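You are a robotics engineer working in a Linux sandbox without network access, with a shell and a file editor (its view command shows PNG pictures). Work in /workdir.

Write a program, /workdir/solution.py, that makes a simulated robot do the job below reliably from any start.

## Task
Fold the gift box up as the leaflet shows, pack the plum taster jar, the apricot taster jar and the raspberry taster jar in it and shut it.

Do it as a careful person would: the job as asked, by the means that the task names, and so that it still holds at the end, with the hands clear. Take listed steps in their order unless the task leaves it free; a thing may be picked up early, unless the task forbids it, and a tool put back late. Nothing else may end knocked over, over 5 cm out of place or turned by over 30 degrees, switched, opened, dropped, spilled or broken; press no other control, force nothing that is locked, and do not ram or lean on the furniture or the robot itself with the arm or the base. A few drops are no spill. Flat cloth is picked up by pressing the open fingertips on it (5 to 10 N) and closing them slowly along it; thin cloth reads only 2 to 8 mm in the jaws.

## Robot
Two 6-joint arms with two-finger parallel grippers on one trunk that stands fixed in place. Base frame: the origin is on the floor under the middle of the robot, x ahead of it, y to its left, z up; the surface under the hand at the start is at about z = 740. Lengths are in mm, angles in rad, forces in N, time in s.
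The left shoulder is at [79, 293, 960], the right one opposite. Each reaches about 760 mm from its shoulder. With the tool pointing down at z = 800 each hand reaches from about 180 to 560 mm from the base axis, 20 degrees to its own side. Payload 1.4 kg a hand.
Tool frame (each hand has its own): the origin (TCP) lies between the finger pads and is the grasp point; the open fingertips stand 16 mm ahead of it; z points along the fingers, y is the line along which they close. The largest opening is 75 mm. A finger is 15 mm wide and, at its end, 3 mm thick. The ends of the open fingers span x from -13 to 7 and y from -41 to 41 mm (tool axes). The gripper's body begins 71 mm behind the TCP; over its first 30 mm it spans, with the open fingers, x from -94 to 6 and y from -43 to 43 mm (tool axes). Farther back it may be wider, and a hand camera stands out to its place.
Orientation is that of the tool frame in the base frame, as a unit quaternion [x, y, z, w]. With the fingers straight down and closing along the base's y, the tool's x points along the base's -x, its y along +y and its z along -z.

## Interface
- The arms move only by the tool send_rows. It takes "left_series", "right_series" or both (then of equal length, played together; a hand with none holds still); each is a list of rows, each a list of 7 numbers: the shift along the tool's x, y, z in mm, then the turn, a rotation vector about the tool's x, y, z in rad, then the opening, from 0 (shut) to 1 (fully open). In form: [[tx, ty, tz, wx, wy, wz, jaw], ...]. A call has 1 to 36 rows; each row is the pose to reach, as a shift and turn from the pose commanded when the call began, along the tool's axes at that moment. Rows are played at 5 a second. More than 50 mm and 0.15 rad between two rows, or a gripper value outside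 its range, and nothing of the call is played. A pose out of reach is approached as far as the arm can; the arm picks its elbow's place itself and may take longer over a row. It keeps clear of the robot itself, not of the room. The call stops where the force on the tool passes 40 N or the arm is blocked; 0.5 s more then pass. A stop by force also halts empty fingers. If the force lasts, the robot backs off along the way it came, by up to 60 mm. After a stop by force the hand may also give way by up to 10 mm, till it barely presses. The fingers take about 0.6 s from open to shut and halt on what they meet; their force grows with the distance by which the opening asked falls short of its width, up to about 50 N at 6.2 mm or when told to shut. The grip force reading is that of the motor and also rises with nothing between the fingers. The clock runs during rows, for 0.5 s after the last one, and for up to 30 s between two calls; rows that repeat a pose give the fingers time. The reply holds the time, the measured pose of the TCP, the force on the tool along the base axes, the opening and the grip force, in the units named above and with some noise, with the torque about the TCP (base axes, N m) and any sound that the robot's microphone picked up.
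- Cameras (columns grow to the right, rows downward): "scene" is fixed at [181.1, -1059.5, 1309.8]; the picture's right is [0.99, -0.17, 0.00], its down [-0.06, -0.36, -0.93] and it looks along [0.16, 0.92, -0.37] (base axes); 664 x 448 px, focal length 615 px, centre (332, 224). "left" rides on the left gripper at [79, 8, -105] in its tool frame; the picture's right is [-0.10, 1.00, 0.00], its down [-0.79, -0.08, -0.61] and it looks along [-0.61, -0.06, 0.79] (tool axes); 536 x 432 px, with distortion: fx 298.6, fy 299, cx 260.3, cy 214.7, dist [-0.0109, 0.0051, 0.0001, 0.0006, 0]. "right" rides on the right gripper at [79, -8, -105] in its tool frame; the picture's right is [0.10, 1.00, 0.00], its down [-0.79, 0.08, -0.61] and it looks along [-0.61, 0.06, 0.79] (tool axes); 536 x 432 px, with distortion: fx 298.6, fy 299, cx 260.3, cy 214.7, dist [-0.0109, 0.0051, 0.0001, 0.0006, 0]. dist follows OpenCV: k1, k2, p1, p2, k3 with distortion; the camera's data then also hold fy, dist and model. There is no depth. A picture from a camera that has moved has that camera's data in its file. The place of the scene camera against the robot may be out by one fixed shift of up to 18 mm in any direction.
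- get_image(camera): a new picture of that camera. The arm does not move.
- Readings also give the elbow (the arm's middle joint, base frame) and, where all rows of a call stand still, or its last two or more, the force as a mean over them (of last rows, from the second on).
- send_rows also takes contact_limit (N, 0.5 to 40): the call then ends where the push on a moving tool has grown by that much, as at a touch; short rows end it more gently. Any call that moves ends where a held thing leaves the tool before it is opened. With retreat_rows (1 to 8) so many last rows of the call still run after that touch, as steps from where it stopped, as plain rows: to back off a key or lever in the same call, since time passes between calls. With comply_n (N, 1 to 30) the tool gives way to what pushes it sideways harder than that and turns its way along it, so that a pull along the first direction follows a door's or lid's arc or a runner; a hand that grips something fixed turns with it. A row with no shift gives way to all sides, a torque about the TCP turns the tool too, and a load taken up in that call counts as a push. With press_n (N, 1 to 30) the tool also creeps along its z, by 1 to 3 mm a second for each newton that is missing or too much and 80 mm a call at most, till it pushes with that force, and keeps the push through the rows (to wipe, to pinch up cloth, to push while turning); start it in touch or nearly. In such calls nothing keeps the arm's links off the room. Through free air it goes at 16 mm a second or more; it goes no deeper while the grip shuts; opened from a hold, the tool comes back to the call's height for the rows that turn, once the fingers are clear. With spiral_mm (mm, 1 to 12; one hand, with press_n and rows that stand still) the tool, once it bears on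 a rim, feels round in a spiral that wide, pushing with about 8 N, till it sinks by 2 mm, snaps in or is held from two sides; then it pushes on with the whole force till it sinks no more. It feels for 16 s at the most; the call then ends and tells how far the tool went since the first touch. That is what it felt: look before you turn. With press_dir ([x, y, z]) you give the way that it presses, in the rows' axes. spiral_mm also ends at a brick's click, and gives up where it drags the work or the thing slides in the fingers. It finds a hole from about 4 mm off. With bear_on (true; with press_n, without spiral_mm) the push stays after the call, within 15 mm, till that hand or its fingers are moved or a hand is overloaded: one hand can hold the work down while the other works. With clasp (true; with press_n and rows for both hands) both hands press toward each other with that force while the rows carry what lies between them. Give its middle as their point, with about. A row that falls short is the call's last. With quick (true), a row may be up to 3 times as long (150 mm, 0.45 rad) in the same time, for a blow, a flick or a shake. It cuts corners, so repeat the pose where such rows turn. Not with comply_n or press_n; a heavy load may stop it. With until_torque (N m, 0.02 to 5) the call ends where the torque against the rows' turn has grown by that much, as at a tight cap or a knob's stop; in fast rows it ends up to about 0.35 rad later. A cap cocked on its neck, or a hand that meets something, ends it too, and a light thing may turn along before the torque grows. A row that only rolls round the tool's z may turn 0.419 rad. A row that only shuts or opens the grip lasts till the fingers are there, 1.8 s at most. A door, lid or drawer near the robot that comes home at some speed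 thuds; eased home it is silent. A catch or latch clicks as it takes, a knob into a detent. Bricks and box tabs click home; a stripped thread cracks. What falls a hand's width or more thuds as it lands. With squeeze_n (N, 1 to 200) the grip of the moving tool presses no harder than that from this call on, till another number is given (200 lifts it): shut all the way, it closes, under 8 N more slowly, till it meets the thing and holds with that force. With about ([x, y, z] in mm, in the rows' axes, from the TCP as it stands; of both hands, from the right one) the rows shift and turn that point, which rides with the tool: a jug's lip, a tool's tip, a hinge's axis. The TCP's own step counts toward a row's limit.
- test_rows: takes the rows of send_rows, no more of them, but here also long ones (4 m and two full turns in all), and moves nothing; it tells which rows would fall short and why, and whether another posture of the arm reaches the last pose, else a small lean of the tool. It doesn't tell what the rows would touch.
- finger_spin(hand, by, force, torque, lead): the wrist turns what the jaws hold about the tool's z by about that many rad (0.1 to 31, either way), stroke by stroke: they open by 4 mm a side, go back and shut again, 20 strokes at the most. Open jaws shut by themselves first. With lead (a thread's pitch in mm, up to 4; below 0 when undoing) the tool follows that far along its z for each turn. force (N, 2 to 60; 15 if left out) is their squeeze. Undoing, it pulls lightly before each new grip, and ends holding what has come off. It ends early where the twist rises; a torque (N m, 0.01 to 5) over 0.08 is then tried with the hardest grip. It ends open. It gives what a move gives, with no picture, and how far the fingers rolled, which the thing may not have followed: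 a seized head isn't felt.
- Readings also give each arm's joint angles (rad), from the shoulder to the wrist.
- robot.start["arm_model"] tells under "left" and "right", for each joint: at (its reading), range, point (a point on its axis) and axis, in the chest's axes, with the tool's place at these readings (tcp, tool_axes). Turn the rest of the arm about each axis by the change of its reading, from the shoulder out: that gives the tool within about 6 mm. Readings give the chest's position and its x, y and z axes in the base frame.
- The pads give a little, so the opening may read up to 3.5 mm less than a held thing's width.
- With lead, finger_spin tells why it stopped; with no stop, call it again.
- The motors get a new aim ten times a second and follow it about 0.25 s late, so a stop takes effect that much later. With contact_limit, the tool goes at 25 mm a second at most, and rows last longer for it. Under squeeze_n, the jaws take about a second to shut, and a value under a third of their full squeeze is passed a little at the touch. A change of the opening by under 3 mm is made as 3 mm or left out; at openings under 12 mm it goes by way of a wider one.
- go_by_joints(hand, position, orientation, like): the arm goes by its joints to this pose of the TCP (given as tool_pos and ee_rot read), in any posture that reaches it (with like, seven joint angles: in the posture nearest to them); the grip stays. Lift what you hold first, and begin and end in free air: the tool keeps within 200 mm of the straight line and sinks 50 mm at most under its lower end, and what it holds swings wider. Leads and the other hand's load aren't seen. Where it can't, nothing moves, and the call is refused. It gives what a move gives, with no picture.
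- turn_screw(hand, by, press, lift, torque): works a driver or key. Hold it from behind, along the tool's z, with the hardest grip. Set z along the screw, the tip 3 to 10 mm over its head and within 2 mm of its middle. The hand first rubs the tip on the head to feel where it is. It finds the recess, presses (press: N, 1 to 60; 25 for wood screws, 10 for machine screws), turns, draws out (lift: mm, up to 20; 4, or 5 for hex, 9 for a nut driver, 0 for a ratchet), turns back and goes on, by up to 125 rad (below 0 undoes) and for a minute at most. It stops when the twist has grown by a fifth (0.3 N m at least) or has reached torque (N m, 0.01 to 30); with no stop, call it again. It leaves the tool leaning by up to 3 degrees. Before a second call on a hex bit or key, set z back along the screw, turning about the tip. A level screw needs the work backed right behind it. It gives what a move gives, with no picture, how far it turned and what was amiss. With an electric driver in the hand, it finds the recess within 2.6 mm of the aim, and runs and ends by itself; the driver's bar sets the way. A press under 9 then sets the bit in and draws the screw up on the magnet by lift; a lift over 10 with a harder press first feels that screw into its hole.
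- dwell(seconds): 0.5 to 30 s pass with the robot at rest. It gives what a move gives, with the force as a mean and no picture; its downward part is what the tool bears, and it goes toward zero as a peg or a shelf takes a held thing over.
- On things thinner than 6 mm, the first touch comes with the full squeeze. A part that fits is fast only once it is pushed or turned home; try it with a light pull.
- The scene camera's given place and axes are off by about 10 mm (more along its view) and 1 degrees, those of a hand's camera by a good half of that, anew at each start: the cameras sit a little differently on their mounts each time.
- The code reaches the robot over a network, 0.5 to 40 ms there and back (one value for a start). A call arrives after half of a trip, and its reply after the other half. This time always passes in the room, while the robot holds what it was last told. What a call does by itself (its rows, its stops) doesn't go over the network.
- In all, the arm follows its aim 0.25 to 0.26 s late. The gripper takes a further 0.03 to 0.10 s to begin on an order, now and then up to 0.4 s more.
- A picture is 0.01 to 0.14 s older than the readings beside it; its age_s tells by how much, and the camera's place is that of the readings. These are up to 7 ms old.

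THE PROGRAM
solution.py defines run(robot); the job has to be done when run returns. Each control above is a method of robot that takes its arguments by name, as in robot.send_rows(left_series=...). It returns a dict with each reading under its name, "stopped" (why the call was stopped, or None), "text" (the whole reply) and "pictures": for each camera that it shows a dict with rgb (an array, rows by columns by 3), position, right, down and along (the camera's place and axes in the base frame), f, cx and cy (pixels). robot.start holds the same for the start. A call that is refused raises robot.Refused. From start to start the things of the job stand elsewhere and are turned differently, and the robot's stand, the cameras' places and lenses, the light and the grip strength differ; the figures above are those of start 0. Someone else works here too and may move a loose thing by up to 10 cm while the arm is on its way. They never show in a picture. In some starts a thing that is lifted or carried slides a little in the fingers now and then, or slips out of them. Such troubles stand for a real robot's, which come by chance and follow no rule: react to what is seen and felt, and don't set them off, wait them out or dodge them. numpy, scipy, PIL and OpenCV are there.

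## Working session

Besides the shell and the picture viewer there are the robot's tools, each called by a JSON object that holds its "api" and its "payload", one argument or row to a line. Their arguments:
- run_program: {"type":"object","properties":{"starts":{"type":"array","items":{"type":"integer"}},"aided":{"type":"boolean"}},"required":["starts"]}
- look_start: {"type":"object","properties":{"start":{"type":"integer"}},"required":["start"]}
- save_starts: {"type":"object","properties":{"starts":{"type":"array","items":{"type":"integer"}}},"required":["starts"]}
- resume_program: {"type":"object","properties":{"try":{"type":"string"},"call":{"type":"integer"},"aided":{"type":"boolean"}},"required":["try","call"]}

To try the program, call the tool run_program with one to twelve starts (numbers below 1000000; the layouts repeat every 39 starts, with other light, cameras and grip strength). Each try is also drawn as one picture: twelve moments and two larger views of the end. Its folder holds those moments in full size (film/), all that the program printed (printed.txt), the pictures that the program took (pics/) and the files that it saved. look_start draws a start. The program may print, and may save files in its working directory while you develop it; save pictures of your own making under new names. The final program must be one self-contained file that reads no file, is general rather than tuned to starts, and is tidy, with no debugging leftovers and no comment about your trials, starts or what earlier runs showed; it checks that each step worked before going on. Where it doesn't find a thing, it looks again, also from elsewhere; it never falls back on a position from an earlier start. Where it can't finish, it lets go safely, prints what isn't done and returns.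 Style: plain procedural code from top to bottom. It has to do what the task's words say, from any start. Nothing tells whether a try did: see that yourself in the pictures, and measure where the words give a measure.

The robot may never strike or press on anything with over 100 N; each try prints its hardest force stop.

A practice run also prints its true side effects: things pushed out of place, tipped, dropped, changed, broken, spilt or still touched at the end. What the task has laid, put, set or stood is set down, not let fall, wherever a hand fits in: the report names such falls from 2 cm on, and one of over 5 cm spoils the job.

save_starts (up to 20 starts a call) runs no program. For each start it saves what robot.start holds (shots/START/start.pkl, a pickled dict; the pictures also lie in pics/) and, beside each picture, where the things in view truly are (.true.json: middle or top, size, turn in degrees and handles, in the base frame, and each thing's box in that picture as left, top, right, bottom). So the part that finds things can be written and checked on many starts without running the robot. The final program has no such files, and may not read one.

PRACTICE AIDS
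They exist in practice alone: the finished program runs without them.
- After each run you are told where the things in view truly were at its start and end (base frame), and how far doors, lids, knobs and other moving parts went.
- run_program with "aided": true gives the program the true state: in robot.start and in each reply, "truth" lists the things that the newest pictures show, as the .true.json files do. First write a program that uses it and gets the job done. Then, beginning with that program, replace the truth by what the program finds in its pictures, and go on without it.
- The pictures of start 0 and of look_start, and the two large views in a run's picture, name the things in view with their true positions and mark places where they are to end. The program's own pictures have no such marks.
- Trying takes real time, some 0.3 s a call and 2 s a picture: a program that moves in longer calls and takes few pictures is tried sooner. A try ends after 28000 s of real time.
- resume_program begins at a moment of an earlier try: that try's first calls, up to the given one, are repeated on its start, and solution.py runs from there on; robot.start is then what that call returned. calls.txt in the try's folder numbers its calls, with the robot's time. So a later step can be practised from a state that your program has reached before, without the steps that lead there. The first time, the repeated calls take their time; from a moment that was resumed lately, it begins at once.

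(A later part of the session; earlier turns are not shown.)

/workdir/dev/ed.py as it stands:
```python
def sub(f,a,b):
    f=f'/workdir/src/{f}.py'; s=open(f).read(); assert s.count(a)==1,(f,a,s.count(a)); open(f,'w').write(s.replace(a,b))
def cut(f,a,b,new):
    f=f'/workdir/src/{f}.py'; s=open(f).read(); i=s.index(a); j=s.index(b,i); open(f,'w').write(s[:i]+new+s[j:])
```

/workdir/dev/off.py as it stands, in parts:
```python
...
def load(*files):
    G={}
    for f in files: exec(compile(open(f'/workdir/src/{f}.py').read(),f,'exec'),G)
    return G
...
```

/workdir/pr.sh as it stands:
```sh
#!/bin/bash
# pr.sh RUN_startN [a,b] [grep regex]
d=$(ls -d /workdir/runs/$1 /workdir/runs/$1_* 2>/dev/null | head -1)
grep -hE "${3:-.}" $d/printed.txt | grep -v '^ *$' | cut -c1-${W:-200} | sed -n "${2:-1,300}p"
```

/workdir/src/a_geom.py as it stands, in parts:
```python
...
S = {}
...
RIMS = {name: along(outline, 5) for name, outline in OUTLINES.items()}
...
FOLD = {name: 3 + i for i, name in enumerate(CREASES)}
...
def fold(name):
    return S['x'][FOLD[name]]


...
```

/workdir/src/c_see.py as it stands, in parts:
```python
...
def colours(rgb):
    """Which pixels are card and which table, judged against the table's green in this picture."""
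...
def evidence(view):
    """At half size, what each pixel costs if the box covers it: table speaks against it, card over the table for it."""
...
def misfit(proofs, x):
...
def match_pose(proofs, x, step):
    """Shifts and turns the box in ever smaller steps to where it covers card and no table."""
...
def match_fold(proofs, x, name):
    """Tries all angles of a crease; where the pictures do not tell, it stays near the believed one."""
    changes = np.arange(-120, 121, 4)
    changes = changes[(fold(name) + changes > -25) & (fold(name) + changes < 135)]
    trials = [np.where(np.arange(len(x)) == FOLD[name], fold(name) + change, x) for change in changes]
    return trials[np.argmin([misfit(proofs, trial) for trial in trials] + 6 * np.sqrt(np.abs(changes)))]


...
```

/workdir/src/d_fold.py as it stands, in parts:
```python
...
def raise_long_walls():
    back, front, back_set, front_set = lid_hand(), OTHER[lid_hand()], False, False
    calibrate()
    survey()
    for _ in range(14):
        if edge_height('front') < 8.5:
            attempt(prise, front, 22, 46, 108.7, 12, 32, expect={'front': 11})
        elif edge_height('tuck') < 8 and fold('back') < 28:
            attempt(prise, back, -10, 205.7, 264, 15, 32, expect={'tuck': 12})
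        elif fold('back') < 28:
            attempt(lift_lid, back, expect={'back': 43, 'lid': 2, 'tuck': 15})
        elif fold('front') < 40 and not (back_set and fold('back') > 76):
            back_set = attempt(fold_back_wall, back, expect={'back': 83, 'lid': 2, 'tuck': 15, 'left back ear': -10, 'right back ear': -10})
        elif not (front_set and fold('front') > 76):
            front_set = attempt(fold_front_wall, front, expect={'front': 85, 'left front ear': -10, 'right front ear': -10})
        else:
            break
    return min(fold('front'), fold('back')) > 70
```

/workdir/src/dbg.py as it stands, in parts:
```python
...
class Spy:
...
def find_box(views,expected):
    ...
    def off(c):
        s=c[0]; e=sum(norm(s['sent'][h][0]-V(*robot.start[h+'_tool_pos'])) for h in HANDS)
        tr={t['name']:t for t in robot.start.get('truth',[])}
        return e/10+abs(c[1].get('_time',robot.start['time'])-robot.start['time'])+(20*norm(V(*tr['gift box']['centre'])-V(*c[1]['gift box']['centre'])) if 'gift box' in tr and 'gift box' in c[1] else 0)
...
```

```bash
cd /workdir; cat src/f_lid.py src/dbg.py; cat mk2 mkfinal.py; cat /tmp/t.py; cat dev/off.py
```

```text
# ---------------------------------------------------------------- packing

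# The jars' places in the box (x, y), which leave the tuck room behind the front wall, and the fingers' pitch there.
SEATS = {(0, 17): 42, (-38, -22): 30, (38, -22): 30}
SEAT_HEIGHT = GRIP_HEIGHT + 3


def seat_axes(hand, seat):
    return leaning(hand, SEATS[seat], 0, -8 * np.sign(seat[0]) * SIDE[hand])


def way_in(hand, seat):
    return [to(spot(hand, -25, 135, SEAT_HEIGHT + 68), seat_axes(hand, seat), v=40), to(on_box(seat[0], -25, SEAT_HEIGHT + 68), v=40)]


def leave_seat(hand, seat):
    open_jaws(hand, 51); st('open', hand)
    move({hand: [to(on_box(seat[0], seat[1] - 6, SEAT_HEIGHT + 25), v=12), to(on_box(seat[0], -35, 105)),
                 to(spot(hand, -40, 190, 130), v=45), rest(hand)]})


def pack(hand, jar, others, seat):
    """Takes a jar from the table and sets it down in the box."""
    jar, beside = pick(hand, jar, SEATS[seat]), spot(hand, -25, 185, 0)
    if jar is None:
        return
    lift = carrying_height(jar, beside, others)
    if carry(hand, jar, [to(jar + lift * UP, F=UP), to(beside + lift * UP, seat_axes(hand, seat), v=40), to(beside + (SEAT_HEIGHT + 55) * UP),
                         *way_in(hand, seat), to(on_box(*seat, SEAT_HEIGHT + 42)), *set_down(on_box(*seat, SEAT_HEIGHT))]):
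        leave_seat(hand, seat)
    else:
        back_off(hand)


def reseat(jar, seat):
    """Takes a jar that stands in the box and moves it to its seat."""
    hand, P = 'left' if seat[0] < 0 else 'right', on_box(jar[0], jar[1], SEAT_HEIGHT + 2)
    go(hand, to(spot(hand, -40, 190, 130), seat_axes(hand, seat), 54, ZERO, ZERO, v=45), *way_in(hand, seat))
    if grasp(hand, P, seat_axes(hand, seat)):
        move({hand: [to(P + 4 * UP, F=UP), to(on_box(*seat, SEAT_HEIGHT + 6), v=5), *set_down(on_box(*seat, SEAT_HEIGHT))[1:]]}, carrying=True)
        move({hand: [to(F=ZERO)]})
    leave_seat(hand, seat)


def seated(jars):
    """Which of the jars in the box is at which seat."""
    seats = min(itertools.permutations(SEATS, len(jars)), key=lambda seats: sum(norm(jar[:2] - seat) ** 2 for jar, seat in zip(jars, seats)))
    return dict(zip(seats, jars))


def pack_jars():
    centre_box()
    reseats = 0
    for _ in range(10):
        astray = [seat for seat, jar in S['packed'].items() if jar[1] < -26 or norm(jar[:2] - seat) > 18]
        free = [seat for seat in SEATS if seat not in S['packed']]
        if astray and reseats < 3:
            reseats += 1
            attempt(reseat, S['packed'][astray[0]], astray[0])
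        elif free:
            jars = jars_on_table(len(free))
            go_to_rest()
            if not jars:
                break
            hands = [hand_for(jar) for jar in jars]
            hand = max(HANDS, key=hands.count)
            jars.sort(key=lambda jar: distance(hand, jar) + 1000 * (hand_for(jar) != hand))
            if distance(hand, jars[0]) < 345:
                attempt(park, jars[0], jars[1:])
            else:
                attempt(pack, hand, jars[0], jars[1:], min(free, key=lambda seat: (seat[1] < 0, seat[0] * SIDE[hand])))
        else:
            break
        S['packed'] = seated(jars_in_box(S['views'])); st(f"packed {[(k, v[:2]) for k, v in S['packed'].items()]}".replace('array',''))
    return len(S['packed']) == 3


# ---------------------------------------------------------------- the lid

def over_jar(hand, back, z):
    x, y, _ = S['packed'][-38 * SIDE[hand], -22]
    return on_box(x, y - back, z)


def hold_jar(hand):
    go(hand, to(spot(hand, -70, 150, 150), leaning(hand, 22, 18, -90), 0, ZERO, TIP, v=45), to(spot(hand, -50, 45, 120), v=45),
       to(over_jar(hand, 3, 62)), *touch_down(over_jar(hand, 0, 40), 16))


def leave_jar(hand):
    return [to(F=ZERO), to(over_jar(hand, 3, 62)), to(spot(hand, -50, 45, 120), v=35), to(spot(hand, -70, 150, 150), v=45), rest(hand)]


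def fold_wing(hand):
    name, s = f'{hand} wing', SIDE[hand]

    def sweep(a, force):
        return to(**face(name, -s * np.interp(a, (50, 110), (126, 121)), 151, np.interp(a, (-10, 20, 80, 130), (-6, 0, 0, -6)), a, force),
                  R=work_axes() @ tool(-s * np.interp(a, (40, 110), (68, 90)), np.interp(a, (40, 100, 170), (0, 13, 30)),
                                       -s * np.interp(a, (40, 110), (55, 45))))

    P = face(name, -s * 126, 151, -24, fold(name))['P']
    go(hand, to(P + push(hand, -60, 120, 20), sweep(0, 0)['R'], 0, ZERO, TIP, v=45), to(P + push(hand, 0, 60, 10), v=35), to(P),
       *[sweep(a, 2.8) for a in range(-10, 51, 10)]); st('50', hand)
    go(hand, *[sweep(a, 2.8) for a in range(60, 181, 15)], to(n=2)); st('wing', hand)
    if abs((at(hand) - S['aim'][hand]['P']) @ box_axes()[:, 0]) > 12:
        raise Halted
    go(hand, *[sweep(a, 0) for a in (145, 125, 105, 85, 65)], to(spot(hand, 0, 190, 110), v=35))


def on_tuck(hand, lid, tuck, r, z=1.5):
    angles = S['x'][FOLDS]
    angles[[CREASES.index('lid'), CREASES.index('tuck')]] = lid, tuck
    R, t = folded(angles)['tuck']
    return on_box(*(R @ V(-38 * SIDE[hand], 213.7 + r, z) + t))


def across_lid(hand, pitch, lean):
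    """The jaws close at right angles to the lid's creases."""
    return work_axes() @ ry(-pitch) @ tool(-90 * SIDE[hand], 0, -lean * SIDE[hand])


def front_tip(hand, gap):
    return TIP - V(0, SIDE[hand] * gap / 2, 0)


def pinch_tuck(hand):
    """Takes the tuck by its faces and folds it as far as the wrist goes."""
    def grip(lid, tuck, r, **pace):
        return to(on_tuck(hand, lid, tuck, r), across_lid(hand, lid + tuck, 20), **pace)

    lid, tuck = fold('lid'), fold('tuck')
    go(hand, to(spot(hand, -20, 150, 250), across_lid(hand, lid + tuck, 20), 40, ZERO, TIP, v=45), grip(lid, tuck, 80, v=35), grip(lid, tuck, 24), to())
    go(hand, to(gap=0, n=4), squeeze_n=30); st('pinch', hand)
    if opening(hand) < .8:
        raise Halted
    r = 24 - (at(hand) - S['aim'][hand]['P']) @ across_lid(hand, lid + tuck, 0)[:, 2]
    go(hand, to(F=-4 * UP), *[grip(lid + (2 - lid) * u, tuck + (81 - tuck) * u, r) for u in np.linspace(0, 1, 7)[1:]], to()); st('folded', hand)


def take_fold(hand):
    """The front finger takes the tuck over from the other hand and bends it on; the jaws close on the fold."""
    def bend(tuck, force, gap, z=-1, **pace):
        return to(on_tuck(hand, 3, tuck, 32, z), across_lid(hand, -6, 38), gap, push(hand, .25, 0, -1) * force, front_tip(hand, gap), **pace)

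    def tell(tag): st(f"{tag} {S['reply'][hand + '_finger_force']}", hand)
    other = OTHER[hand]
    go(hand, to(spot(hand, 20, 170, 240), across_lid(hand, 0, 38), 46, ZERO, TIP, v=45), bend(80, 0, 46, -40, v=35), bend(80, 0, 46, -8),
       bend(82, 0, 46), bend(88, 5.5, 46), to()); tell('on')
    open_jaws(other, 24)
    go(other, to(S['aim'][other]['P'] - 45 * S['aim'][other]['R'][:, 2], F=ZERO), to(spot(other, -60, 170, 200), v=45), viewpoint(other, 0)); tell('alone')
    go(hand, bend(104, 5.5, 46, n=3), bend(106, 5.5, 29, n=5), to()); tell('closed')
    force = np.clip(5.5 + .4 * (at(hand) - S['aim'][hand]['P'])[2], 3, 5)
    go(hand, bend(122, force, 29, n=3), to()); tell('v')


def on_lid(hand, angle, gap=29, moment=0, inward=0, radius=79, off=0, pitch=None, **pace):
    """The waypoint of the back finger on the lid at this angle, turning it and pushing toward its hinge."""
    s, c = sincos(angle)
    outward, onward = push(hand, -s, 0, c), push(hand, -c, 0, -s)
    return to(spot(hand, 54, 38, 56.5) + radius * outward - off * onward, across_lid(hand, max(-6, angle - 21) if pitch is None else pitch, 38),
              gap, onward * moment / radius - outward * inward, front_tip(hand, -gap), **pace)


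def grip_fold(hand):
    """Where the tuck stays bent by itself, the jaws come down over the fold and close on it."""
    def tell(tag): st(f"{tag} {S['reply'][hand + '_finger_force']}", hand)
    lid, half = fold('lid'), 90 - fold('tuck') / 2
    gap, pitch = min(75, 66 * sincos(half)[0] + 14), max(-6, lid - half)
    there = on_lid(hand, lid, gap, radius=74, off=7, pitch=pitch)
    go(OTHER[hand], viewpoint(OTHER[hand], 0))
    go(hand, to(spot(hand, 0, 170, 240), there['R'], gap, ZERO, TIP, v=45), dict(there, P=there['P'] + 60 * UP, v=35), there, to()); tell('over')
    go(hand, on_lid(hand, lid, gap - 12, 0, 2.5, 74, 2, pitch, n=3), on_lid(hand, min(lid + 8, 46), 29, 0, 3.5, 76, n=8), to()); tell('v')


def lead_in(hand):
    """Swings the lid down by its fold till the tuck's end is behind the front wall, and presses it shut."""
    def reached():
        p, R = hand_pose(hand)
        y, z = in_box(p + R @ front_tip(hand, -29))[1:] - V(54, 56.5)
        return np.hypot(y, z), np.degrees(np.arctan2(-y, z))

    def tell(tag): st(f"{tag} {S['reply'][hand + '_finger_force']}", hand)

    (radius, angle), moment = reached(), 180
    inward = np.clip(5 + .25 * (radius - 86), 3.5, 5.5); tell(f'r{radius:.0f} in{inward:.1f}')
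    for _ in range(11):
        goal = min(angle + 12, 72)
        go(hand, on_lid(hand, goal, 29, moment, inward * np.interp(goal, (20, 65), (1, .45)), v=5), to())
        if reached()[1] > 30:
            loosen([*BOX, FOLD['lid'], FOLD['tuck']], V(5, 5, 2, 8, 12), [*S['x'][BOX], reached()[1], 130])
            hits = fit_box([snap(OTHER[hand])], S['x'], (16, 10, 6, 3, 2)); st(f"look {hits} {S['x'][:3]} {fold('lid'):.0f} {fold('tuck'):.0f}")
        radius, angle = reached(); tell(f'{goal:.0f} {angle:.0f} r{radius:.0f} m{moment:.0f}')
        if angle < 55 and not 55 < radius < 92:
            raise Halted
        if angle > 68:
            break
        moment = np.clip(moment + 8 * (goal - angle - 2), 100, 300)
        inward = np.clip(inward + .1 * (radius - 78), 3.5, 5.5)
    if angle < 60:
        raise Halted
    go(hand, to(spot(hand, -15, 38, 78), across_lid(hand, 15, 38), 55, -3 * UP, front_tip(hand, -55), n=4)); tell('opened')
    go(hand, to(spot(hand, -20, 38, 57), v=5), to(F=-10 * UP), to(n=3)); st('shut', hand)
    go(hand, to(F=ZERO), to(spot(hand, -30, 40, 130)), rest(hand))


def shut_lid(hand):
    if fold('lid') + fold('tuck') < 85:
        pinch_tuck(OTHER[hand])
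        take_fold(hand)
    else:
        grip_fold(hand)
    lead_in(hand)


def fold_wing_held(hand):
    hold_jar(OTHER[hand]); st('hold', OTHER[hand])
    fold_wing(hand)
    move({hand: [rest(hand)], OTHER[hand]: leave_jar(OTHER[hand])})


def fold_wings():
    for hand in HANDS[::-1]:
        for _ in range(4):
            if attempt(fold_wing_held, hand, expect={f'{hand} wing': 89, 'lid': 0, 'tuck': 15}) and fold(f'{hand} wing') > 76:
                break
    return min(fold('left wing'), fold('right wing')) > 68


def shut_box():
    for _ in range(4):
        if fold('lid') < 18:
            centre_box(35)
        attempt(shut_lid, 'right', expect={'lid': 90, 'tuck': 88})
        if fold('lid') > 76:
            return True
        survey({'lid': fold('lid'), 'tuck': 65})
    return False


# ---------------------------------------------------------------- the job

STEPS = [(find_everything, 'finding the blank'), (clear_the_room, 'finding the three jars and setting them aside'),
         (place_blank, 'placing the blank'), (raise_long_walls, 'raising the front and back walls'), (centre_box, 'turning the box'),
         (fold_ears, 'folding the ears in'), (fold_sides, 'rolling the side walls over'), (pack_jars, 'packing the jars'),
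         (fold_wings, "folding the lid's wings"), (shut_box, 'shutting the lid')]


def run(robot):
    wake(robot)
    left_to_do = list(STEPS)
    try:
        while left_to_do:
            st(f'=== {left_to_do[0][0].__name__}')
            if not left_to_do[0][0]():
                break
            del left_to_do[0]
    except Lost:
        print('The box is out of sight.')
        go_to_rest()
    except robot.Refused as refusal:
        print('A move was refused:', refusal)
        withdraw()
    print('Not done: ' + ', '.join(name for _, name in left_to_do) if left_to_do else 'The box is folded, packed and shut.')


# ---- dev only
import pickle, json, base64, zlib, time, traceback
np.set_printoptions(precision=1,suppress=True,linewidth=200)
T={}; LOG=[]; LIVE=[]; N=[0]; STATES={}; QUIET=[1]; CHEAT=[0]; STAGE=[0]
TN={'front':'front wall','back':'back wall','lid':'lid','tuck':'tuck flap'}
for _s in ('left ','right '): TN.update({_s+'front ear':_s+'front ear',_s+'back ear':_s+'back ear',_s+'wing':_s+'lid wing',_s+'outer':_s+'outer wall',_s+'top':_s+'wall top',_s+'inner':_s+'inner wall'})
class Spy:
    def __init__(s,r): s.r=r; s.start=r.start; s.Refused=r.Refused; s.note(r.start)
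    def note(s,r):
        if r.get('truth'):
            LIVE[:]=[t['name'] for t in r['truth']]
            for t in r['truth']: T[t['name']]=t; SEEN.add(t['name'])
        return r
    def __getattr__(s,k):
        def f(**a):
            N[0]+=1; return s.note(getattr(s.r,k)(**a))
        return f
SEEN=set()
def mark():
    if 'dry' not in S and 'aim' in S: STATES[N[0]]=zlib.compress(pickle.dumps(({k:v for k,v in S.items() if k not in('robot','reply','views')},dict(T,_time=S['reply']['time']),N[0],STAGE[0])))
def tang(n): return T.get('gift box '+TN[n],{}).get('now',0)
def tpose(): b=T['gift box']; return V(*b['centre'][:2],b['yaw'])
def tjars(): return {k[0]:V(*t['centre'][:2],TABLE) for k,t in T.items() if 'jar' in k and 'foot_top_z' in t}
def short(n): return ''.join(w[0] for w in n.split()) if ' ' in n else n
SHOWN={}; PEEK=[]; PEEK0=[]
def side_cam():
    go('left', to(spot('left', -10, 190, 110), rz(-80) @ tool(0, 30), 75, ZERO, TIP, v=45), to()); PEEK[:]=['left']
def st(tag='',h=None):
    if 'dry' in S:
        if tag[:3] in ('===','goa','dra') and not h: print(tag)
        return
    if tag[:3]=='===': STAGE[0]=[f.__name__ for f,_ in STEPS].index(tag[4:]); mark(); tag+=f" t={S['reply']['time']:.0f} real={time.time()-T0:.0f}"
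    if PEEK and h and tag[:4]!='   !':
        for c in PEEK: _snap(c)
    s=f"#{N[0]} {tag}"
    if h:
        d=S['aim'][h]
        s+=f" {h[0]} tip{np.round(in_box(at(h))).astype(int)} err{np.round((at(h)-d['P'])@box_axes()).astype(int)} op{opening(h):.0f}"
    if 'gift box' in T:
        now={'box':f"{tpose()}",'tilt':f"{T['gift box']['tilt']}"}
        now.update({short(n):f"{tang(n):.0f}" for n in CREASES})
        now.update({k[0]+'jar':f"{np.array(t['centre']).astype(int)}"+(f"t{t['tilt']}" if t['tilt'] else '') for k,t in T.items() if 'jar' in k and 'foot_top_z' in t})
            o=SHOWN.get(k,'0')
            if v!=o and not (k not in('box','tilt') and 'jar' not in k and abs(float(v)-float(o))<2): s+=f" {k}={v}"; SHOWN[k]=v
    if S['reply'].get('stopped'): s+=' STOP '+S['reply']['stopped'][11:80]
    for k in S['reply']:
        if 'out of reach' in k: s+=' SHORT '+k[:5]+str(S['reply'][k])[:80]
        if 'sound' in k or 'heard' in k: s+=f" SOUND {S['reply'][k]}"
    print(re.sub(r'\[ ','[',re.sub(r'\.? +',' ',s)).replace('.]',']'))
def overlay(view,x=None):
    x=S['x'] if x is None else x
    im=np.clip(view['rgb'][...,::-1]*1.4,0,255).astype(np.uint8); cam=camera_on_box(view,x)
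    for n,(R,t) in folded(x[FOLDS]).items():
        P=(RIMS[n][0]+1.5*UP)@R.T+t
        for u in project(cam,P[(P-cam['C'])@cam['R'][:,2]>20]): cv2.circle(im,tuple(np.round(u*4).astype(int).tolist()),3,(0,0,255),-1,cv2.LINE_AA,2)
    return im
def slim(v): return {k:v[k] for k in ('camera','rgb','lens','q') if k in v}
def entry(kind,views,**k):
    return dict(k,kind=kind,n=N[0],views=[slim(v) for v in views],S=pickle.loads(pickle.dumps({k:v for k,v in S.items() if k in('x','cov','near','far')})),truth={n:dict(t) for n,t in T.items()},live=set(SEEN))
_pf=pictures_from
def pictures_from(w):
    SEEN.clear(); return _pf(w)
_fb=find_box
def find_box(views,expected):
    e=entry('box',views,expected=dict(expected)); hits=_fb(views,expected); e['after']=S['x'].copy(); LOG.append(e)
    if 'gift box' not in T: st(f"seen {hits} {S['x'][:3]} "+' '.join(f"{short(n)}~{fold(n):.0f}" for n in expected)); return hits
    d=S['x'][:3]-tpose(); d[2]=wrap(d[2])
    bad={n:fold(n)-tang(n) for n in CREASES if 'gift box '+TN[n] in SEEN and abs(fold(n)-tang(n))>=3}
    gross=norm(d[:2])>6 or abs(d[2])>2.5 or any(abs(v)>8 and n in expected for n,v in bad.items())
    st(f"seen {hits} de{d} "+' '.join(f"{short(n)}{v:+.0f}" for n,v in bad.items())+(' GROSS' if gross else '')+' |')
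    if gross and CHEAT[0] and len(LOG)>2:
        loosen(BOX,V(2,2,.7),tpose())
        for n in bad: loosen(FOLD[n],2,tang(n))
    return hits
_fj=find_jars
def find_jars(views,least):
    J=_fj(views,least)
    if least>.4: return J
    LOG.append(entry('jars',views[-1])); tj=tjars()
    st('jars '+' '.join(f"{j[:2]}"+(f"e{min(norm(j-t) for t in tj.values()):.0f}" if tj else '') for j in J)); return J
_fn=find_jar_near
def find_jar_near(view,place):
    LOG.append(entry('near',[view],place=place)); return _fn(view,place)
_move=move
def move(plans,**k):
    mark(); ok=_move(plans,**k)
    if not ok: st('   !',list(plans)[0])
    return ok
_att=attempt
def attempt(action,*args,**k):
    st('> '+' '.join(a.__name__ if callable(a) else a[0] if isinstance(a,str) else '' for a in (action,*args)).replace('with_box_held ','')); return _att(action,*args,**k)
_wd=withdraw
def withdraw(): st('HALT'); _wd()
_snap=snap
def snap(c): mark(); return _snap(c)
def save():
    pickle.dump(LOG,open('log.pkl','wb')); mark(); pickle.dump(STATES,open('states.pkl','wb'))
T0=time.time(); job=run
def run(robot):
    try: job(Spy(robot))
    finally:
        if 'dry' not in S:
            st(f'end real={time.time()-T0:.0f}'); save()
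            if QUIET[0]: print(' '*3200)
def wake4(robot):
    def off(c):
        s=c[0]; e=sum(norm(s['sent'][h][0]-V(*robot.start[h+'_tool_pos'])) for h in HANDS)
        tr={t['name']:t for t in robot.start.get('truth',[])}
        return e/10+abs(c[1].get('_time',robot.start['time'])-robot.start['time'])+(20*norm(V(*tr['gift box']['centre'])-V(*c[1]['gift box']['centre'])) if 'gift box' in tr and 'gift box' in c[1] else 0)
    s,t,N[0],STAGE[0]=min((pickle.loads(zlib.decompress(base64.b64decode(x))) for x in STATE),key=off); t.pop('_time',0)
    S.update(s,robot=robot,reply=robot.start); S.setdefault('adrift',False); S.setdefault('vacant',[]); S.setdefault('packed',{}); T.update(t)
def go_on(first):
    for step,_ in STEPS[first:]:
        st(f'=== {step.__name__}')
        if not step(): print('Not done',step.__name__); return
    print('The box is folded, packed and shut.')
#!/bin/bash
cd /workdir; cat src/a_geom.py src/b_move.py src/c_see.py src/d_prep.py src/d_fold.py src/e_side.py src/f_lid.py $(for f in "$@"; do echo src/$f.py; done) > solution.py; python3 -m py_compile solution.py
"""builds the final solution.py from src without the dev prints"""
import re,ast,subprocess
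s=''.join(open(f'/workdir/src/{f}.py').read() for f in 'a_geom b_move c_see d_prep d_fold e_side f_lid'.split())
out=[]
for l in s.split('\n'):
    if re.match(r'\s*(def tell|st\(|tell\()',l): continue
    l=re.sub(r'; (st|tell)\(.*$','',l); l=l.replace('hits = fit_box','fit_box'); out.append(l)
s='\n'.join(out); s=re.sub(r'\n\n\n+(?=    )','\n\n',s); s=re.sub(r'\n{4,}','\n\n\n',s)
open('/workdir/solution.py','w').write(s); t=ast.parse(s)
names={n.id for n in ast.walk(t) if isinstance(n,ast.Name) and isinstance(n.ctx,ast.Load)}
top=[n.name for n in t.body if isinstance(n,(ast.FunctionDef,ast.ClassDef))]+[x.id for n in t.body if isinstance(n,ast.Assign) for g in n.targets for x in ast.walk(g) if isinstance(x,ast.Name)]
print('unused',[n for n in top if n not in names and n!='run'],'debug',names&{'st','tell'},'lines',s.count('\n'),'longest',max(map(len,out)))
exec(open('dev/off.py').read())
import zlib
G=load('a_geom','b_move','c_see','d_prep'); globals().update(G)
for d in sorted(glob.glob('runs/07[3-9]_*')+glob.glob('runs/08[01]_*')):
    try: L=pickle.load(open(d+'/log.pkl','rb')); ST=pickle.load(open(d+'/states.pkl','rb'))
    except Exception: continue
    for e in L:
        if e['kind']!='box' or e['expected'].get('lid')!=90: continue
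        tr=e['truth']; lid,tuck=tr['gift box lid']['now'],tr['gift box tuck flap']['now']
        if lid>80: continue
        s=pickle.loads(zlib.decompress(ST[max(k for k in ST if k<=e['n'])]))[0]
        views=[dict(v,**colours(v['rgb'])) for v in e['views']]; o=[]
        for ex in (e['expected'],{'lid':8,'tuck':75},{'lid':8,'tuck':30}):
            S.update(pickle.loads(pickle.dumps(s))); S.update(pickle.loads(pickle.dumps(e['S'])))
            h=find_box(views,ex); o.append(f"{h} {fold('lid'):.0f}/{fold('tuck'):.0f}")
        print(d[5:],e['n'],lid,tuck,o)
        if d.endswith('081_start40') and e['n']<400:
            ims=[]
            for v in views:
                im=v['rgb'][...,::-1].copy(); ims.append(cv2.copyMakeBorder(im,0,448-im.shape[0],0,0,0))
            cv2.imwrite('/tmp/a.jpg',np.hstack(ims))
"""offline helpers: load src + shots"""
import numpy as np,pickle,json,cv2,sys,time,glob
def load(*files):
    G={}
    for f in files: exec(compile(open(f'/workdir/src/{f}.py').read(),f,'exec'),G)
    return G
def shot(s):
    st=pickle.load(open(f'/workdir/shots/{s}/start.pkl','rb')); T={}
    for c in ['scene','left','right']:
        for t in json.load(open(f'/workdir/shots/{s}/pics/000_{c}.true.json'))['things']: T[t['name']]=t
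    return st,T
class Still:
    def __init__(s,st): s.start=st
np.set_printoptions(precision=1,suppress=True,linewidth=200)
```

```bash
cd /workdir; ls runs/087_*/log.pkl; for s in 58 47 50; do echo == $s; grep -n -A3 "fold_front_wall" runs/087_start$s/printed.txt | cut -c1-220 | head -30; grep "seen" runs/087_start$s/printed.txt | cut -c1-200 | head -16; done
```

```text
runs/087_start47/log.pkl
runs/087_start58/log.pkl
== 58
69:#158 > fold_front_wall l
70-#159 hold r tip[-1 7 0] err[4 0 0] op0
71-#160 under l tip[30 -101 0] err[4 -1 -1] op40
72-#161 140 l tip[13 -26 21] err[-13 -8 -3] op19 front=145 lfe=-21 rfe=-21
--
76:#170 > fold_front_wall l
77-#171 hold r tip[-1 7 0] err[4 0 0] op0
78-#172 under l tip[26 -99 1] err[0 1 -1] op40
79-#173 ! l tip[27 4 45] err[0 0 0] op19 box=[395 2 -174] front=121 STOP row 21 (left hand): the arm was blocked (hand on something outside); 
--
83:#186 > fold_front_wall l
84-#187 hold r tip[-1 5 0] err[4 -2 0] op0
85-#188 under l tip[27 -100 1] err[1 0 0] op40
86-#189 140 l tip[30 -5 28] err[4 12 3] op19 box=[378 20 -171] front=142
--
91:#201 > fold_front_wall l
92-#202 hold r tip[0 7 0] err[5 0 0] op0
93-#203 under l tip[28 -99 1] err[2 1 -1] op40
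94-#204 140 l tip[30 -7 28] err[4 10 3] op19 front=143 lfe=-22 rfe=-22
--
99:#216 > fold_front_wall l
100-#217 hold r tip[0 7 0] err[5 0 0] op0
101-#218 under l tip[30 -101 0] err[4 -1 -1] op40
102-#219 140 l tip[32 -16 19] err[6 1 -6] op19 front=153 lfe=-51 rfe=-51
#10 seen 823 de[-1.3 -0.7 0.1] |
#63 seen 679 de[-1 0.1 0.8] |
#72 seen 528 de[-0.1 -1.4 0.2] | box=[415 18 -169]
#83 seen 484 de[-1 -1.6 0.2] |
#106 seen 480 de[-1 -1.7 0.1] |
#116 seen 482 de[-0.9 -1 -0.1] | box=[407 20 -176]
#126 seen 483 de[-0.8 -1.4 0.8] | box=[407 22 -177] front=22
#136 seen 463 de[-0.5 -1.2 0.1] | box=[407 18 -176] tuck=16
#146 seen 421 de[-0.2 0.1 -0.1] | back=44 lid=1 tuck=18
#157 seen 449 de[-1 -1.9 0.1] rbe+7 | box=[405 25 -177] back=87 lbe=-17 rbe=-17
#169 seen 480 de[-1.4 -2.9 0.4] front-37 lfe+9 rfe+9 rbe+7 GROSS | box=[396 2 -174] front=87 back=85 lfe=-19 rfe=-19
#183 seen 386 de[-0.8 -2.5 0.6] front-34 lfe+8 rfe+9 rbe+7 GROSS |
#200 seen 389 de[-1.4 -2.9 0.5] rfe+9 rbe+7 GROSS | box=[375 37 -174] tilt=0
#215 seen 410 de[-1.6 -2.7 0.6] front-35 lfe+10 rfe+15 rbe+7 GROSS | box=[371 55 -178] tilt=0 front=92 lfe=-25 rfe=-25
#227 seen 437 de[-1.5 -2.2 0.4] lfe+5 rfe+32 rbe+7 GROSS | box=[372 39 -176] tilt=0 front=97 lfe=-42 rfe=-42
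#236 seen 835 de[-1.4 -3.5 0.6] rfe+40 | box=[414 1 -90] tilt=0 lo=1
== 47
58:#146 > fold_front_wall r
59-#147 hold l tip[1 7 -2] err[-4 0 -2] op0
60-#148 under r tip[-26 -99 2] err[0 1 1] op40
61-#149 140 r tip[-18 -24 21] err[8 -7 -3] op19 front=144 lfe=-21 rfe=-21
#10 seen 775 de[-1.1 2 -0.5] |
#61 seen 643 de[-0.8 3.2 -0.2] |
#71 seen 641 de[-0.8 3 -0.1] | box=[400 -37 2]
#94 seen 644 de[-1.2 3.1 -0.1] |
#104 seen 614 de[-1.2 3.2 -0.1] |
#114 seen 571 de[-1.2 3.4 -0.2] | box=[400 -40 2] front=18
#124 seen 574 de[-1.6 2.9 -0.4] | box=[400 -37 2] tuck=13
#134 seen 514 de[-1.8 2.5 -0.4] | back=44 lid=1 tuck=15
#145 seen 508 de[-1.8 1.9 -0.4] tuck-4 | back=88 lbe=-18 rbe=-18
#157 seen 647 de[-2 1.8 -0.2] tuck-3 | box=[395 -17 -2] front=84 lfe=-17 rfe=-17
#166 seen 860 de[-1.4 1.6 -0.3] | box=[422 -32 -89] tilt=0 front=87 ro=0
#176 seen 884 de[-1.4 2.1 -0.4] lt+3 li-5 | box=[422 -29 -89] lt=1 li=18
#186 seen 873 de[-1.9 2.7 -0.2] lt+3 li-6 rt+3 ri-5 | box=[423 -31 -89] rt=0 ri=18
#197 seen 853 de[-1.3 2.2 -0.5] lfe-11 lt+3 li-6 rt+3 ri-5 GROSS | lbe=85
#208 seen 861 de[-1.8 2.2 -0.3] lfe-11 lt+3 li-6 rfe-10 rt+3 ri-5 GROSS | rbe=87
#219 seen 862 de[-1.2 1.7 -0.7] lfe-12 lt+3 li-7 rfe-10 rt+3 ri-6 | box=[435 -27 -87]
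== 50
69:#164 > fold_front_wall l
70-#165 hold r tip[-4 8 -2] err[1 1 -2] op0
71-#166 under l tip[27 -101 0] err[1 -1 -1] op40
72-#167 140 l tip[10 -26 21] err[-16 -9 -3] op19 front=145 lfe=-23 rfe=-23
--
76:#176 > fold_front_wall l
77-#177 hold r tip[-2 8 -2] err[3 1 -2] op0
78-#178 under l tip[28 -100 0] err[2 0 -1] op40
79-#179 140 l tip[25 -20 16] err[-1 -3 -9] op19 front=155 lfe=-58 rfe=-58
#10 seen 678 de[-3.3 0.9 0.7] |
#75 seen 617 de[-4.1 0.8 0.2] |
#87 seen 566 de[-3.9 0.3 0.3] |
#99 seen 686 de[-2.8 1 0.2] | box=[366 39 176]
#122 seen 685 de[-2.8 0.9 0.3] |
#132 seen 648 de[-3.3 0.4 0.3] | box=[367 40 176]
#142 seen 655 de[-3.4 0.2 0.3] | tuck=17
#152 seen 608 de[-3.3 -0 0.2] | back=43 lid=3 tuck=19
#163 seen 569 de[-3.2 1.5 0.2] tuck-8 GROSS | box=[367 36 176] back=88 lbe=-19 rbe=-19
#175 seen 627 de[-3.8 0.2 0.6] front-36 tuck-8 lfe+12 rfe+11 GROSS | box=[354 20 177] front=88 back=86 lfe=-25 rfe=-25
#187 seen 618 de[-3.1 0.8 0.3] front-10 tuck-7 lfe+10 rfe+16 GROSS | box=[352 11 179] front=96 lfe=-41 rfe=-41
#196 seen 857 de[-3.3 1.6 0.3] | box=[419 -2 -90] tilt=0
#206 seen 843 de[-4 1.2 -0.1] lt+5 li-8 | box=[420 1 -90] tuck=17 lt=1 li=20
#216 seen 854 de[-3.7 0.8 0.8] lt+6 li-9 rt+3 ri-5 | box=[422 0 -91] rt=0 ri=18
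#227 seen 869 de[-3.6 1.5 0.4] tuck+3 lfe-8 lbe-4 lt+6 li-9 rt+3 ri-6 | lfe=89 lbe=96
#238 seen 769 de[-3.2 1.3 -0.1] lfe-8 lt+6 li-9 rfe-9 rt+3 ri-6 GROSS | rbe=86
```

```bash
cd /workdir; cat > /tmp/t2.py <<'E'
exec(open('dev/off.py').read())
import zlib
G=load('a_geom','b_move','c_see','d_prep'); globals().update(G)
for d in ['runs/087_start58','runs/087_start47']:
    L=pickle.load(open(d+'/log.pkl','rb'))
    for e in L:
        if e['kind']!='box' or 'left front ear' not in e['expected'] or 'front' not in e['expected']: continue
        tr=e['truth']; t=[tr['gift box '+n]['now'] for n in ('front wall','left front ear','right front ear')]
        views=[dict(v,**colours(v['rgb'])) for v in e['views']]; o=[]
        for ex in (e['expected'],{'front':85,'left front ear':-20,'right front ear':-20},{'left front ear':-20,'right front ear':-20,'front':85}):
            S.update(latched={}); S.update(pickle.loads(pickle.dumps(e['S'])))
            h=find_box(views,ex); o.append(f"{h} {fold('front'):.0f}/{fold('left front ear'):.0f}/{fold('right front ear'):.0f}")
        print(d[5:],e['n'],t,o)
        if d.endswith('58') and e['n']<175:
            ims=[]
            for v in views:
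                im=v['rgb'][...,::-1].copy(); ims.append(cv2.copyMakeBorder(im,0,448-im.shape[0],0,0,0))
            cv2.imwrite('/tmp/a.jpg',np.hstack(ims))
E
python3 /tmp/t2.py
```

```text
087_start58 169 [86.8, -18.8, -18.8] ['480 50/-10/-10', '487 85/-19/-20', '487 85/-19/-20']
087_start58 183 [88.6, -19.3, -19.3] ['386 54/-11/-10', '384 54/-11/-20', '384 54/-11/-20']
087_start58 200 [89.7, -18.8, -18.8] ['389 88/-17/-10', '389 90/-19/-20', '391 89/-18/-20']
087_start58 215 [91.5, -24.6, -24.6] ['410 56/-14/-10', '407 88/-23/-20', '407 88/-23/-20']
087_start58 227 [96.6, -41.6, -41.6] ['437 94/-37/-10', '437 93/-37/-20', '437 93/-37/-20']
087_start47 157 [84.5, -16.9, -16.9] ['647 84/-17/-17', '647 84/-17/-17', '647 84/-17/-17']
```

```bash
cd /workdir; cat > /tmp/t2.py <<'E'
exec(open('dev/off.py').read())
import zlib
G=load('a_geom','b_move','c_see','d_prep'); globals().update(G)
for d in ['runs/087_start58','runs/087_start47']:
    L=pickle.load(open(d+'/log.pkl','rb'))
    for e in L:
        if e['kind']!='box' or 'left front ear' not in e['expected'] or 'front' not in e['expected']: continue
        tr=e['truth']; t=[tr['gift box '+n]['now'] for n in ('front wall','left front ear','right front ear')]
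        views=[dict(v,**colours(v['rgb'])) for v in e['views']]; o=[]
        S.update(latched={}); S.update(pickle.loads(pickle.dumps(e['S'])))
        for n,a in {'front':85,'left front ear':-20,'right front ear':-20}.items(): S['x'][FOLD[n]]=a
        proofs=[evidence(v) for v in views]; x=match_pose(proofs,S['x'],24)
        print(d[5:],e['n'],t,x[:3],tr['gift box']['centre'],tr['gift box']['yaw'])
        for p in proofs:
            c=np.array([misfit([p],np.where(np.arange(67)==FOLD['front'],a,x)) for a in range(0,121,10)]); print('   ',(c-c.min()).astype(int))
        if d.endswith('58') and e['n']==183:
            ims=[]
            for v in views:
                im=v['rgb'][...,::-1].copy(); ims.append(cv2.copyMakeBorder(im,0,448-im.shape[0],0,0,0))
            cv2.imwrite('/tmp/a.jpg',np.hstack(ims))
E
python3 /tmp/t2.py
```

```text
087_start58 169 [86.8, -18.8, -18.8] [392.   -6.9 189.1] [396.0, 2.0, 741.0] -174.0
    [0 0 0 0 0 0 0 0 0 0 0 0 0]
    [1286 1103  811  471  133   72   40   24    3    5    0    6   18]
    [28 13  1  3 10 15 13  0  2 23 36 37 37]
087_start58 183 [88.6, -19.3, -19.3] [379.6   8.1 191.2] [378.0, 19.0, 741.0] -171.0
    [0 0 0 0 0 0 0 0 0 0 0 0 0]
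    [1416 1221  956  623  237    0   52   42   38   59   69   83   90]
    [7 7 5 0 3 8 5 3 1 7 7 7 7]
087_start58 200 [89.7, -18.8, -18.8] [374.2  34.5 187.2] [375.0, 37.0, 741.0] -174.0
    [0 0 0 0 0 0 0 0 0 0 0 0 0]
    [1730 1501 1233  944  552  203   74   60   42    8    0    9   20]
    [13  3  3 12 19 19 18 15  7  0 10 18 18]
087_start58 215 [91.5, -24.6, -24.6] [367.6  49.1 184.1] [371.0, 55.0, 741.0] -178.0
    [1 1 1 1 0 0 1 1 1 1 1 1 1]
    [1559 1364 1120  773  399   39   31   15    0   13   27   38   45]
    [3 3 3 1 1 0 1 1 2 3 3 3 3]
087_start58 227 [96.6, -41.6, -41.6] [372.4  37.3 183.8] [372.0, 39.0, 741.0] -176.0
    [1 0 0 0 0 0 0 1 1 1 1 1 1]
    [1337 1161  925  612  294    6    5    0    6    4   15   25   35]
    [ 0  5 14 18 26 32 30 23 15  5  2 14 19]
087_start47 157 [84.5, -16.9, -16.9] [395.2 -14.1  -2. ] [395.0, -17.0, 741.0] -2.0
    [1489  960  396  108  136  112   67   42   13    0   30   40   40]
    [41 27 23 31 36 47 29 16  1  0 14 22 38]
    [2751 2376 1899 1328  683  107   65   24    8    0   21   46   62]
```

View /tmp/a.jpg

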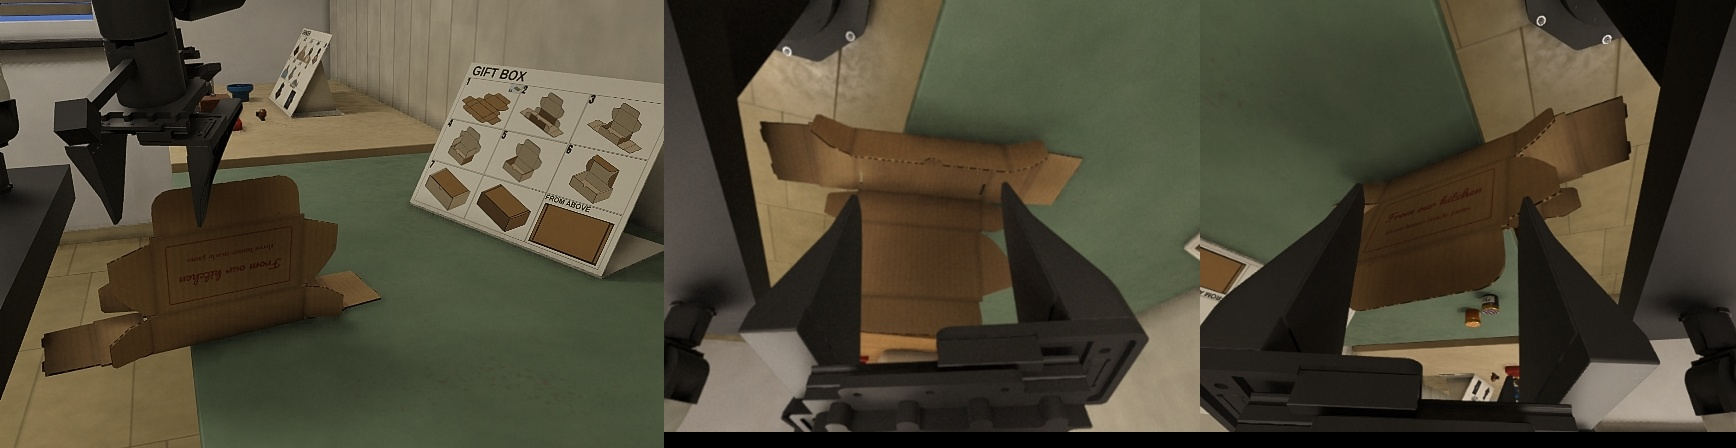

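```bash
cd /workdir; cat > /tmp/t3.py <<'E'
exec(open('dev/off.py').read())
import zlib
G=load('a_geom','b_move','c_see','d_prep'); globals().update(G)
TN={'front':'front wall','back':'back wall','lid':'lid','tuck':'tuck flap'}
for _s in ('left ','right '): TN.update({_s+'front ear':_s+'front ear',_s+'back ear':_s+'back ear',_s+'wing':_s+'lid wing',_s+'outer':_s+'outer wall',_s+'top':_s+'wall top',_s+'inner':_s+'inner wall'})
out=[]
ds=sorted(glob.glob('runs/07[69]_*')+glob.glob('runs/08[017]_*'))[int(sys.argv[1])::2]
for d in ds:
    try: L=pickle.load(open(d+'/log.pkl','rb'))
    except Exception: continue
    for e in L:
        if e['kind']!='box' or not e['expected']: continue
        tr=e['truth']
        if 'gift box' not in tr: continue
        views=[dict(v,**colours(v['rgb'])) for v in e['views']]
        S.update(latched={}); S.update(pickle.loads(pickle.dumps(e['S'])))
        ex=dict(e['expected'])
        if ex.get('left front ear')==-10 and d[5:8]=='087': ex['left front ear']=ex['right front ear']=-20
        for n,a in ex.items(): S['x'][FOLD[n]]=a
        proofs=[evidence(v) for v in views]; x=S['x'].copy(); x[:3]=e['after'][:3]
        ch=np.arange(-120,121,4)
        for n in ex:
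            t=tr.get('gift box '+TN[n],{}).get('now')
            if t is None or 'gift box '+TN[n] not in e['live']: continue
            c=ch[(ex[n]+ch>-25)&(ex[n]+ch<135)]
            cost=np.array([misfit(proofs,np.where(np.arange(67)==FOLD[n],ex[n]+k,x)) for k in c])
            out.append((d[5:],e['n'],n,ex[n],t,c,cost))
            x[FOLD[n]]=ex[n]+c[np.argmin(cost+6*np.sqrt(abs(c)))]
    del L
pickle.dump(out,open(f'/tmp/curves{sys.argv[1]}.pkl','wb'))
E
(time python3 /tmp/t3.py 0) 2>&1 | tail -4 & python3 /tmp/t3.py 1; wait; ls -la /tmp/curves*
```

```text
real	0m32.932s
user	0m31.350s
sys	0m0.946s
-rw-r--r-- 1 agent agent 582205 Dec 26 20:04 /tmp/curves0.pkl
-rw-r--r-- 1 agent agent 573322 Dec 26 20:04 /tmp/curves1.pkl
```

```bash
cd /workdir; cat > /tmp/t4.py <<'E'
exec(open('dev/off.py').read())
G=load('a_geom'); globals().update(G)
O=pickle.load(open('/tmp/curves0.pkl','rb'))+pickle.load(open('/tmp/curves1.pkl','rb'))
print(len(O))
import collections
for label,w in (('6',lambda n:6),('10',lambda n:10),('size/6',lambda n:len(RIMS[n][0])/6),('size/8',lambda n:len(RIMS[n][0])/8),('size/4',lambda n:len(RIMS[n][0])/4)):
    bad=[]
    for d,k,n,ex,t,c,cost in O:
        a=ex+c[np.argmin(cost+w(n)*np.sqrt(abs(c)))]
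        if abs(a-t)>16: bad.append(f"{d}#{k} {n} ex{ex:.0f} t{t:.0f} a{a:.0f}")
    print(label,len(bad)); 
    if label in('6','size/6'): print('   '+'\n   '.join(bad))
print('true deviations'); 
for d,k,n,ex,t,c,cost in O:
    if abs(t-ex)>20:
        i=np.argmin(abs(ex+c-t)); j=np.argmin(abs(c)); print(f"   {d}#{k} {n} ex{ex:.0f} t{t:.0f} gain {cost[j]-cost[i]:.0f} need {len(RIMS[n][0])/6*abs(t-ex)**.5:.0f}")
E
python3 /tmp/t4.py
```

```text
2040
6 20
   076_start8#266 left top ex50 t70 a50
   076_start8#266 left inner ex20 t108 a20
   079_start29#254 left top ex3 t1 a-21
   079_start29#254 left inner ex8 t19 a-24
   081_start46#385 tuck ex15 t12 a35
   087_start58#227 left front ear ex-20 t-42 a-24
   087_start58#227 right front ear ex-20 t-42 a-20
   087_start58#278 right front ear ex83 t-42 a83
   081_start41#352 right outer ex70 t52 a70
   081_start41#352 right inner ex20 t72 a20
   081_start41#440 right outer ex70 t52 a70
   081_start41#440 right inner ex20 t72 a20
   081_start41#529 right outer ex70 t52 a70
   081_start41#529 right inner ex20 t72 a20
   081_start41#618 right outer ex70 t52 a70
   081_start41#618 right inner ex20 t72 a20
   081_start41#706 right outer ex70 t52 a70
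   081_start41#706 right inner ex20 t72 a20
   081_start41#725 right outer ex70 t52 a74
   081_start41#725 right inner ex20 t72 a20
10 21
size/6 21
   076_start4#350 left wing ex89 t62 a89
   076_start8#266 left top ex50 t70 a50
   076_start8#266 left inner ex20 t108 a20
   079_start29#254 left top ex3 t1 a-21
   079_start29#254 left inner ex8 t19 a-24
   081_start64#421 left wing ex89 t61 a89
   087_start58#227 left front ear ex-20 t-42 a-20
   087_start58#227 right front ear ex-20 t-42 a-20
   087_start58#278 right front ear ex83 t-42 a83
   081_start41#352 right outer ex70 t52 a70
   081_start41#352 right inner ex20 t72 a20
   081_start41#440 right outer ex70 t52 a70
   081_start41#440 right inner ex20 t72 a20
   081_start41#529 right outer ex70 t52 a70
   081_start41#529 right inner ex20 t72 a20
   081_start41#618 right outer ex70 t52 a70
   081_start41#618 right inner ex20 t72 a20
   081_start41#706 right outer ex70 t52 a70
   081_start41#706 right inner ex20 t72 a20
   081_start41#725 right outer ex70 t52 a74
   081_start41#725 right inner ex20 t72 a20
size/8 19
size/4 22
true deviations
   076_start4#350 left wing ex89 t62 gain 38 need 44
   076_start8#266 left inner ex20 t108 gain 0 need 99
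   081_start40#391 lid ex90 t4 gain 2074 need 173
   081_start40#391 tuck ex88 t62 gain 104 need 72
   081_start40#408 lid ex90 t2 gain 3398 need 175
   081_start40#408 tuck ex88 t62 gain 119 need 72
   081_start40#426 lid ex90 t4 gain 2976 need 173
   081_start40#426 tuck ex88 t62 gain 158 need 72
   081_start58#169 front ex85 t32 gain 388 need 122
   081_start64#421 left wing ex89 t61 gain 10 need 44
   081_start64#454 lid ex90 t14 gain 2294 need 163
   081_start64#494 lid ex90 t9 gain 3357 need 168
   081_start64#521 lid ex90 t4 gain 3422 need 174
   087_start58#227 left front ear ex-20 t-42 gain 12 need 29
   087_start58#227 right front ear ex-20 t-42 gain 0 need 29
   087_start58#278 right front ear ex83 t-42 gain 59 need 69
   076_start17#383 lid ex90 t41 gain 1274 need 131
   076_start17#401 lid ex90 t67 gain 316 need 90
   076_start17#418 lid ex90 t43 gain 1214 need 128
   080_start19#154 front ex85 t10 gain 1157 need 146
   080_start19#177 front ex85 t10 gain 1172 need 146
   081_start41#352 right inner ex20 t72 gain -11 need 75
   081_start41#440 right inner ex20 t72 gain 5 need 76
   081_start41#529 right inner ex20 t72 gain -16 need 76
   081_start41#618 right inner ex20 t72 gain -6 need 76
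   081_start41#706 right inner ex20 t72 gain -2 need 76
   081_start41#725 right inner ex20 t72 gain -4 need 76
   087_start47#266 left outer ex40 t0 gain 3282 need 69
```

```bash
cd /workdir; cat > /tmp/e.py <<'E'
exec(open('dev/ed.py').read())
sub('c_see',"""    return trials[np.argmin([misfit(proofs, trial) for trial in trials] + 6 * np.sqrt(np.abs(changes)))]""",
"""    doubt = (18 if name in ('front', 'back') else 6) * np.sqrt(np.abs(changes))
    return trials[np.argmin([misfit(proofs, trial) for trial in trials] + doubt)]""")
sub('d_fold',"'left back ear': -10, 'right back ear': -10}","'left back ear': -16, 'right back ear': -16}")
sub('d_fold',"expect={'back': 83,","expect={'back': 85,")
sub('d_fold',"expect={'front': 85, 'left front ear': -10, 'right front ear': -10}","expect={'front': 86, 'left front ear': -20, 'right front ear': -20}")
E
python3 /tmp/e.py; ./mk2 dbg; ./pr.sh 087_start58 | sed -n '/fold_ears/,/fold_sides/p' | cut -c1-200
```

```text
#237 === fold_ears t=678 real=2367
#237 > prise l 
#240 shut l tip[-156 -4 2] err[-6 -4 2] op62 box=[414 5 -90]
#241 rolled l tip[-152 -7 -1] err[-2 -7 -1] op53 lt=6 li=44
#246 seen 844 de[-1.2 -2.4 0.3] li-5 rfe+40 | box=[414 4 -90] lt=1 li=17
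#247 > prise r 
#250 shut r tip[154 -5 4] err[4 -5 4] op61 box=[414 1 -90]
#251 rolled r tip[153 -5 -1] err[3 -5 -1] op50 ri=46
#256 seen 836 de[-1.7 -2.6 0.5] li-6 rfe+41 rt+6 ri-8 | box=[415 2 -90] ri=20
#257 > l fold_side_ears 
#258 hold r tip[44 -14 4] err[-1 -6 4] op0
#259 ear l tip[-59 -45 15] err[0 -5 -1] op0 lfe=171
#261 ear l tip[-61 46 20] err[-2 2 1] op0 back=76 lfe=91 lbe=161
#267 seen 772 de[-1.3 -2.5 0.4] lfe-8 li-6 rfe+41 rt+6 ri-8 GROSS | lbe=85
#268 > r fold_side_ears 
#269 hold l tip[-48 -12 2] err[-3 -4 2] op0
#270 ear r tip[60 -49 15] err[1 -9 -1] op0
#272 ear r tip[59 47 21] err[1 3 2] op0 rbe=165
#278 seen 792 de[-1 -2.9 0.5] lfe-9 li-7 rt+6 ri-9 | rbe=87
#279 > r fold_side_ears 
#280 hold l tip[-48 -10 2] err[-3 -2 2] op0
#281 ear r tip[59 -47 16] err[1 -6 0] op0 rfe=171
#287 seen 851 de[-1.9 -2.8 0.5] lfe-9 li-7 rfe-10 rt+6 ri-9 GROSS | box=[416 2 -90] rfe=91
#288 > draw_walls_in r
#290 in r tip[96 2 51] err[-3 2 6] op30 box=[415 2 -91] back=92 lid=-1 rbe=91 rw=-4
#292 in r tip[98 -6 50] err[-1 -6 5] op30 box=[425 4 -89] front=92 back=86 rbe=87 rw=-1
#298 seen 862 de[-1.5 -2.6 0.3] lfe-9 lt+3 li-8 rfe-10 rt+6 ri-9 | box=[425 5 -89]
#299 === fold_sides t=901 real=2894
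```

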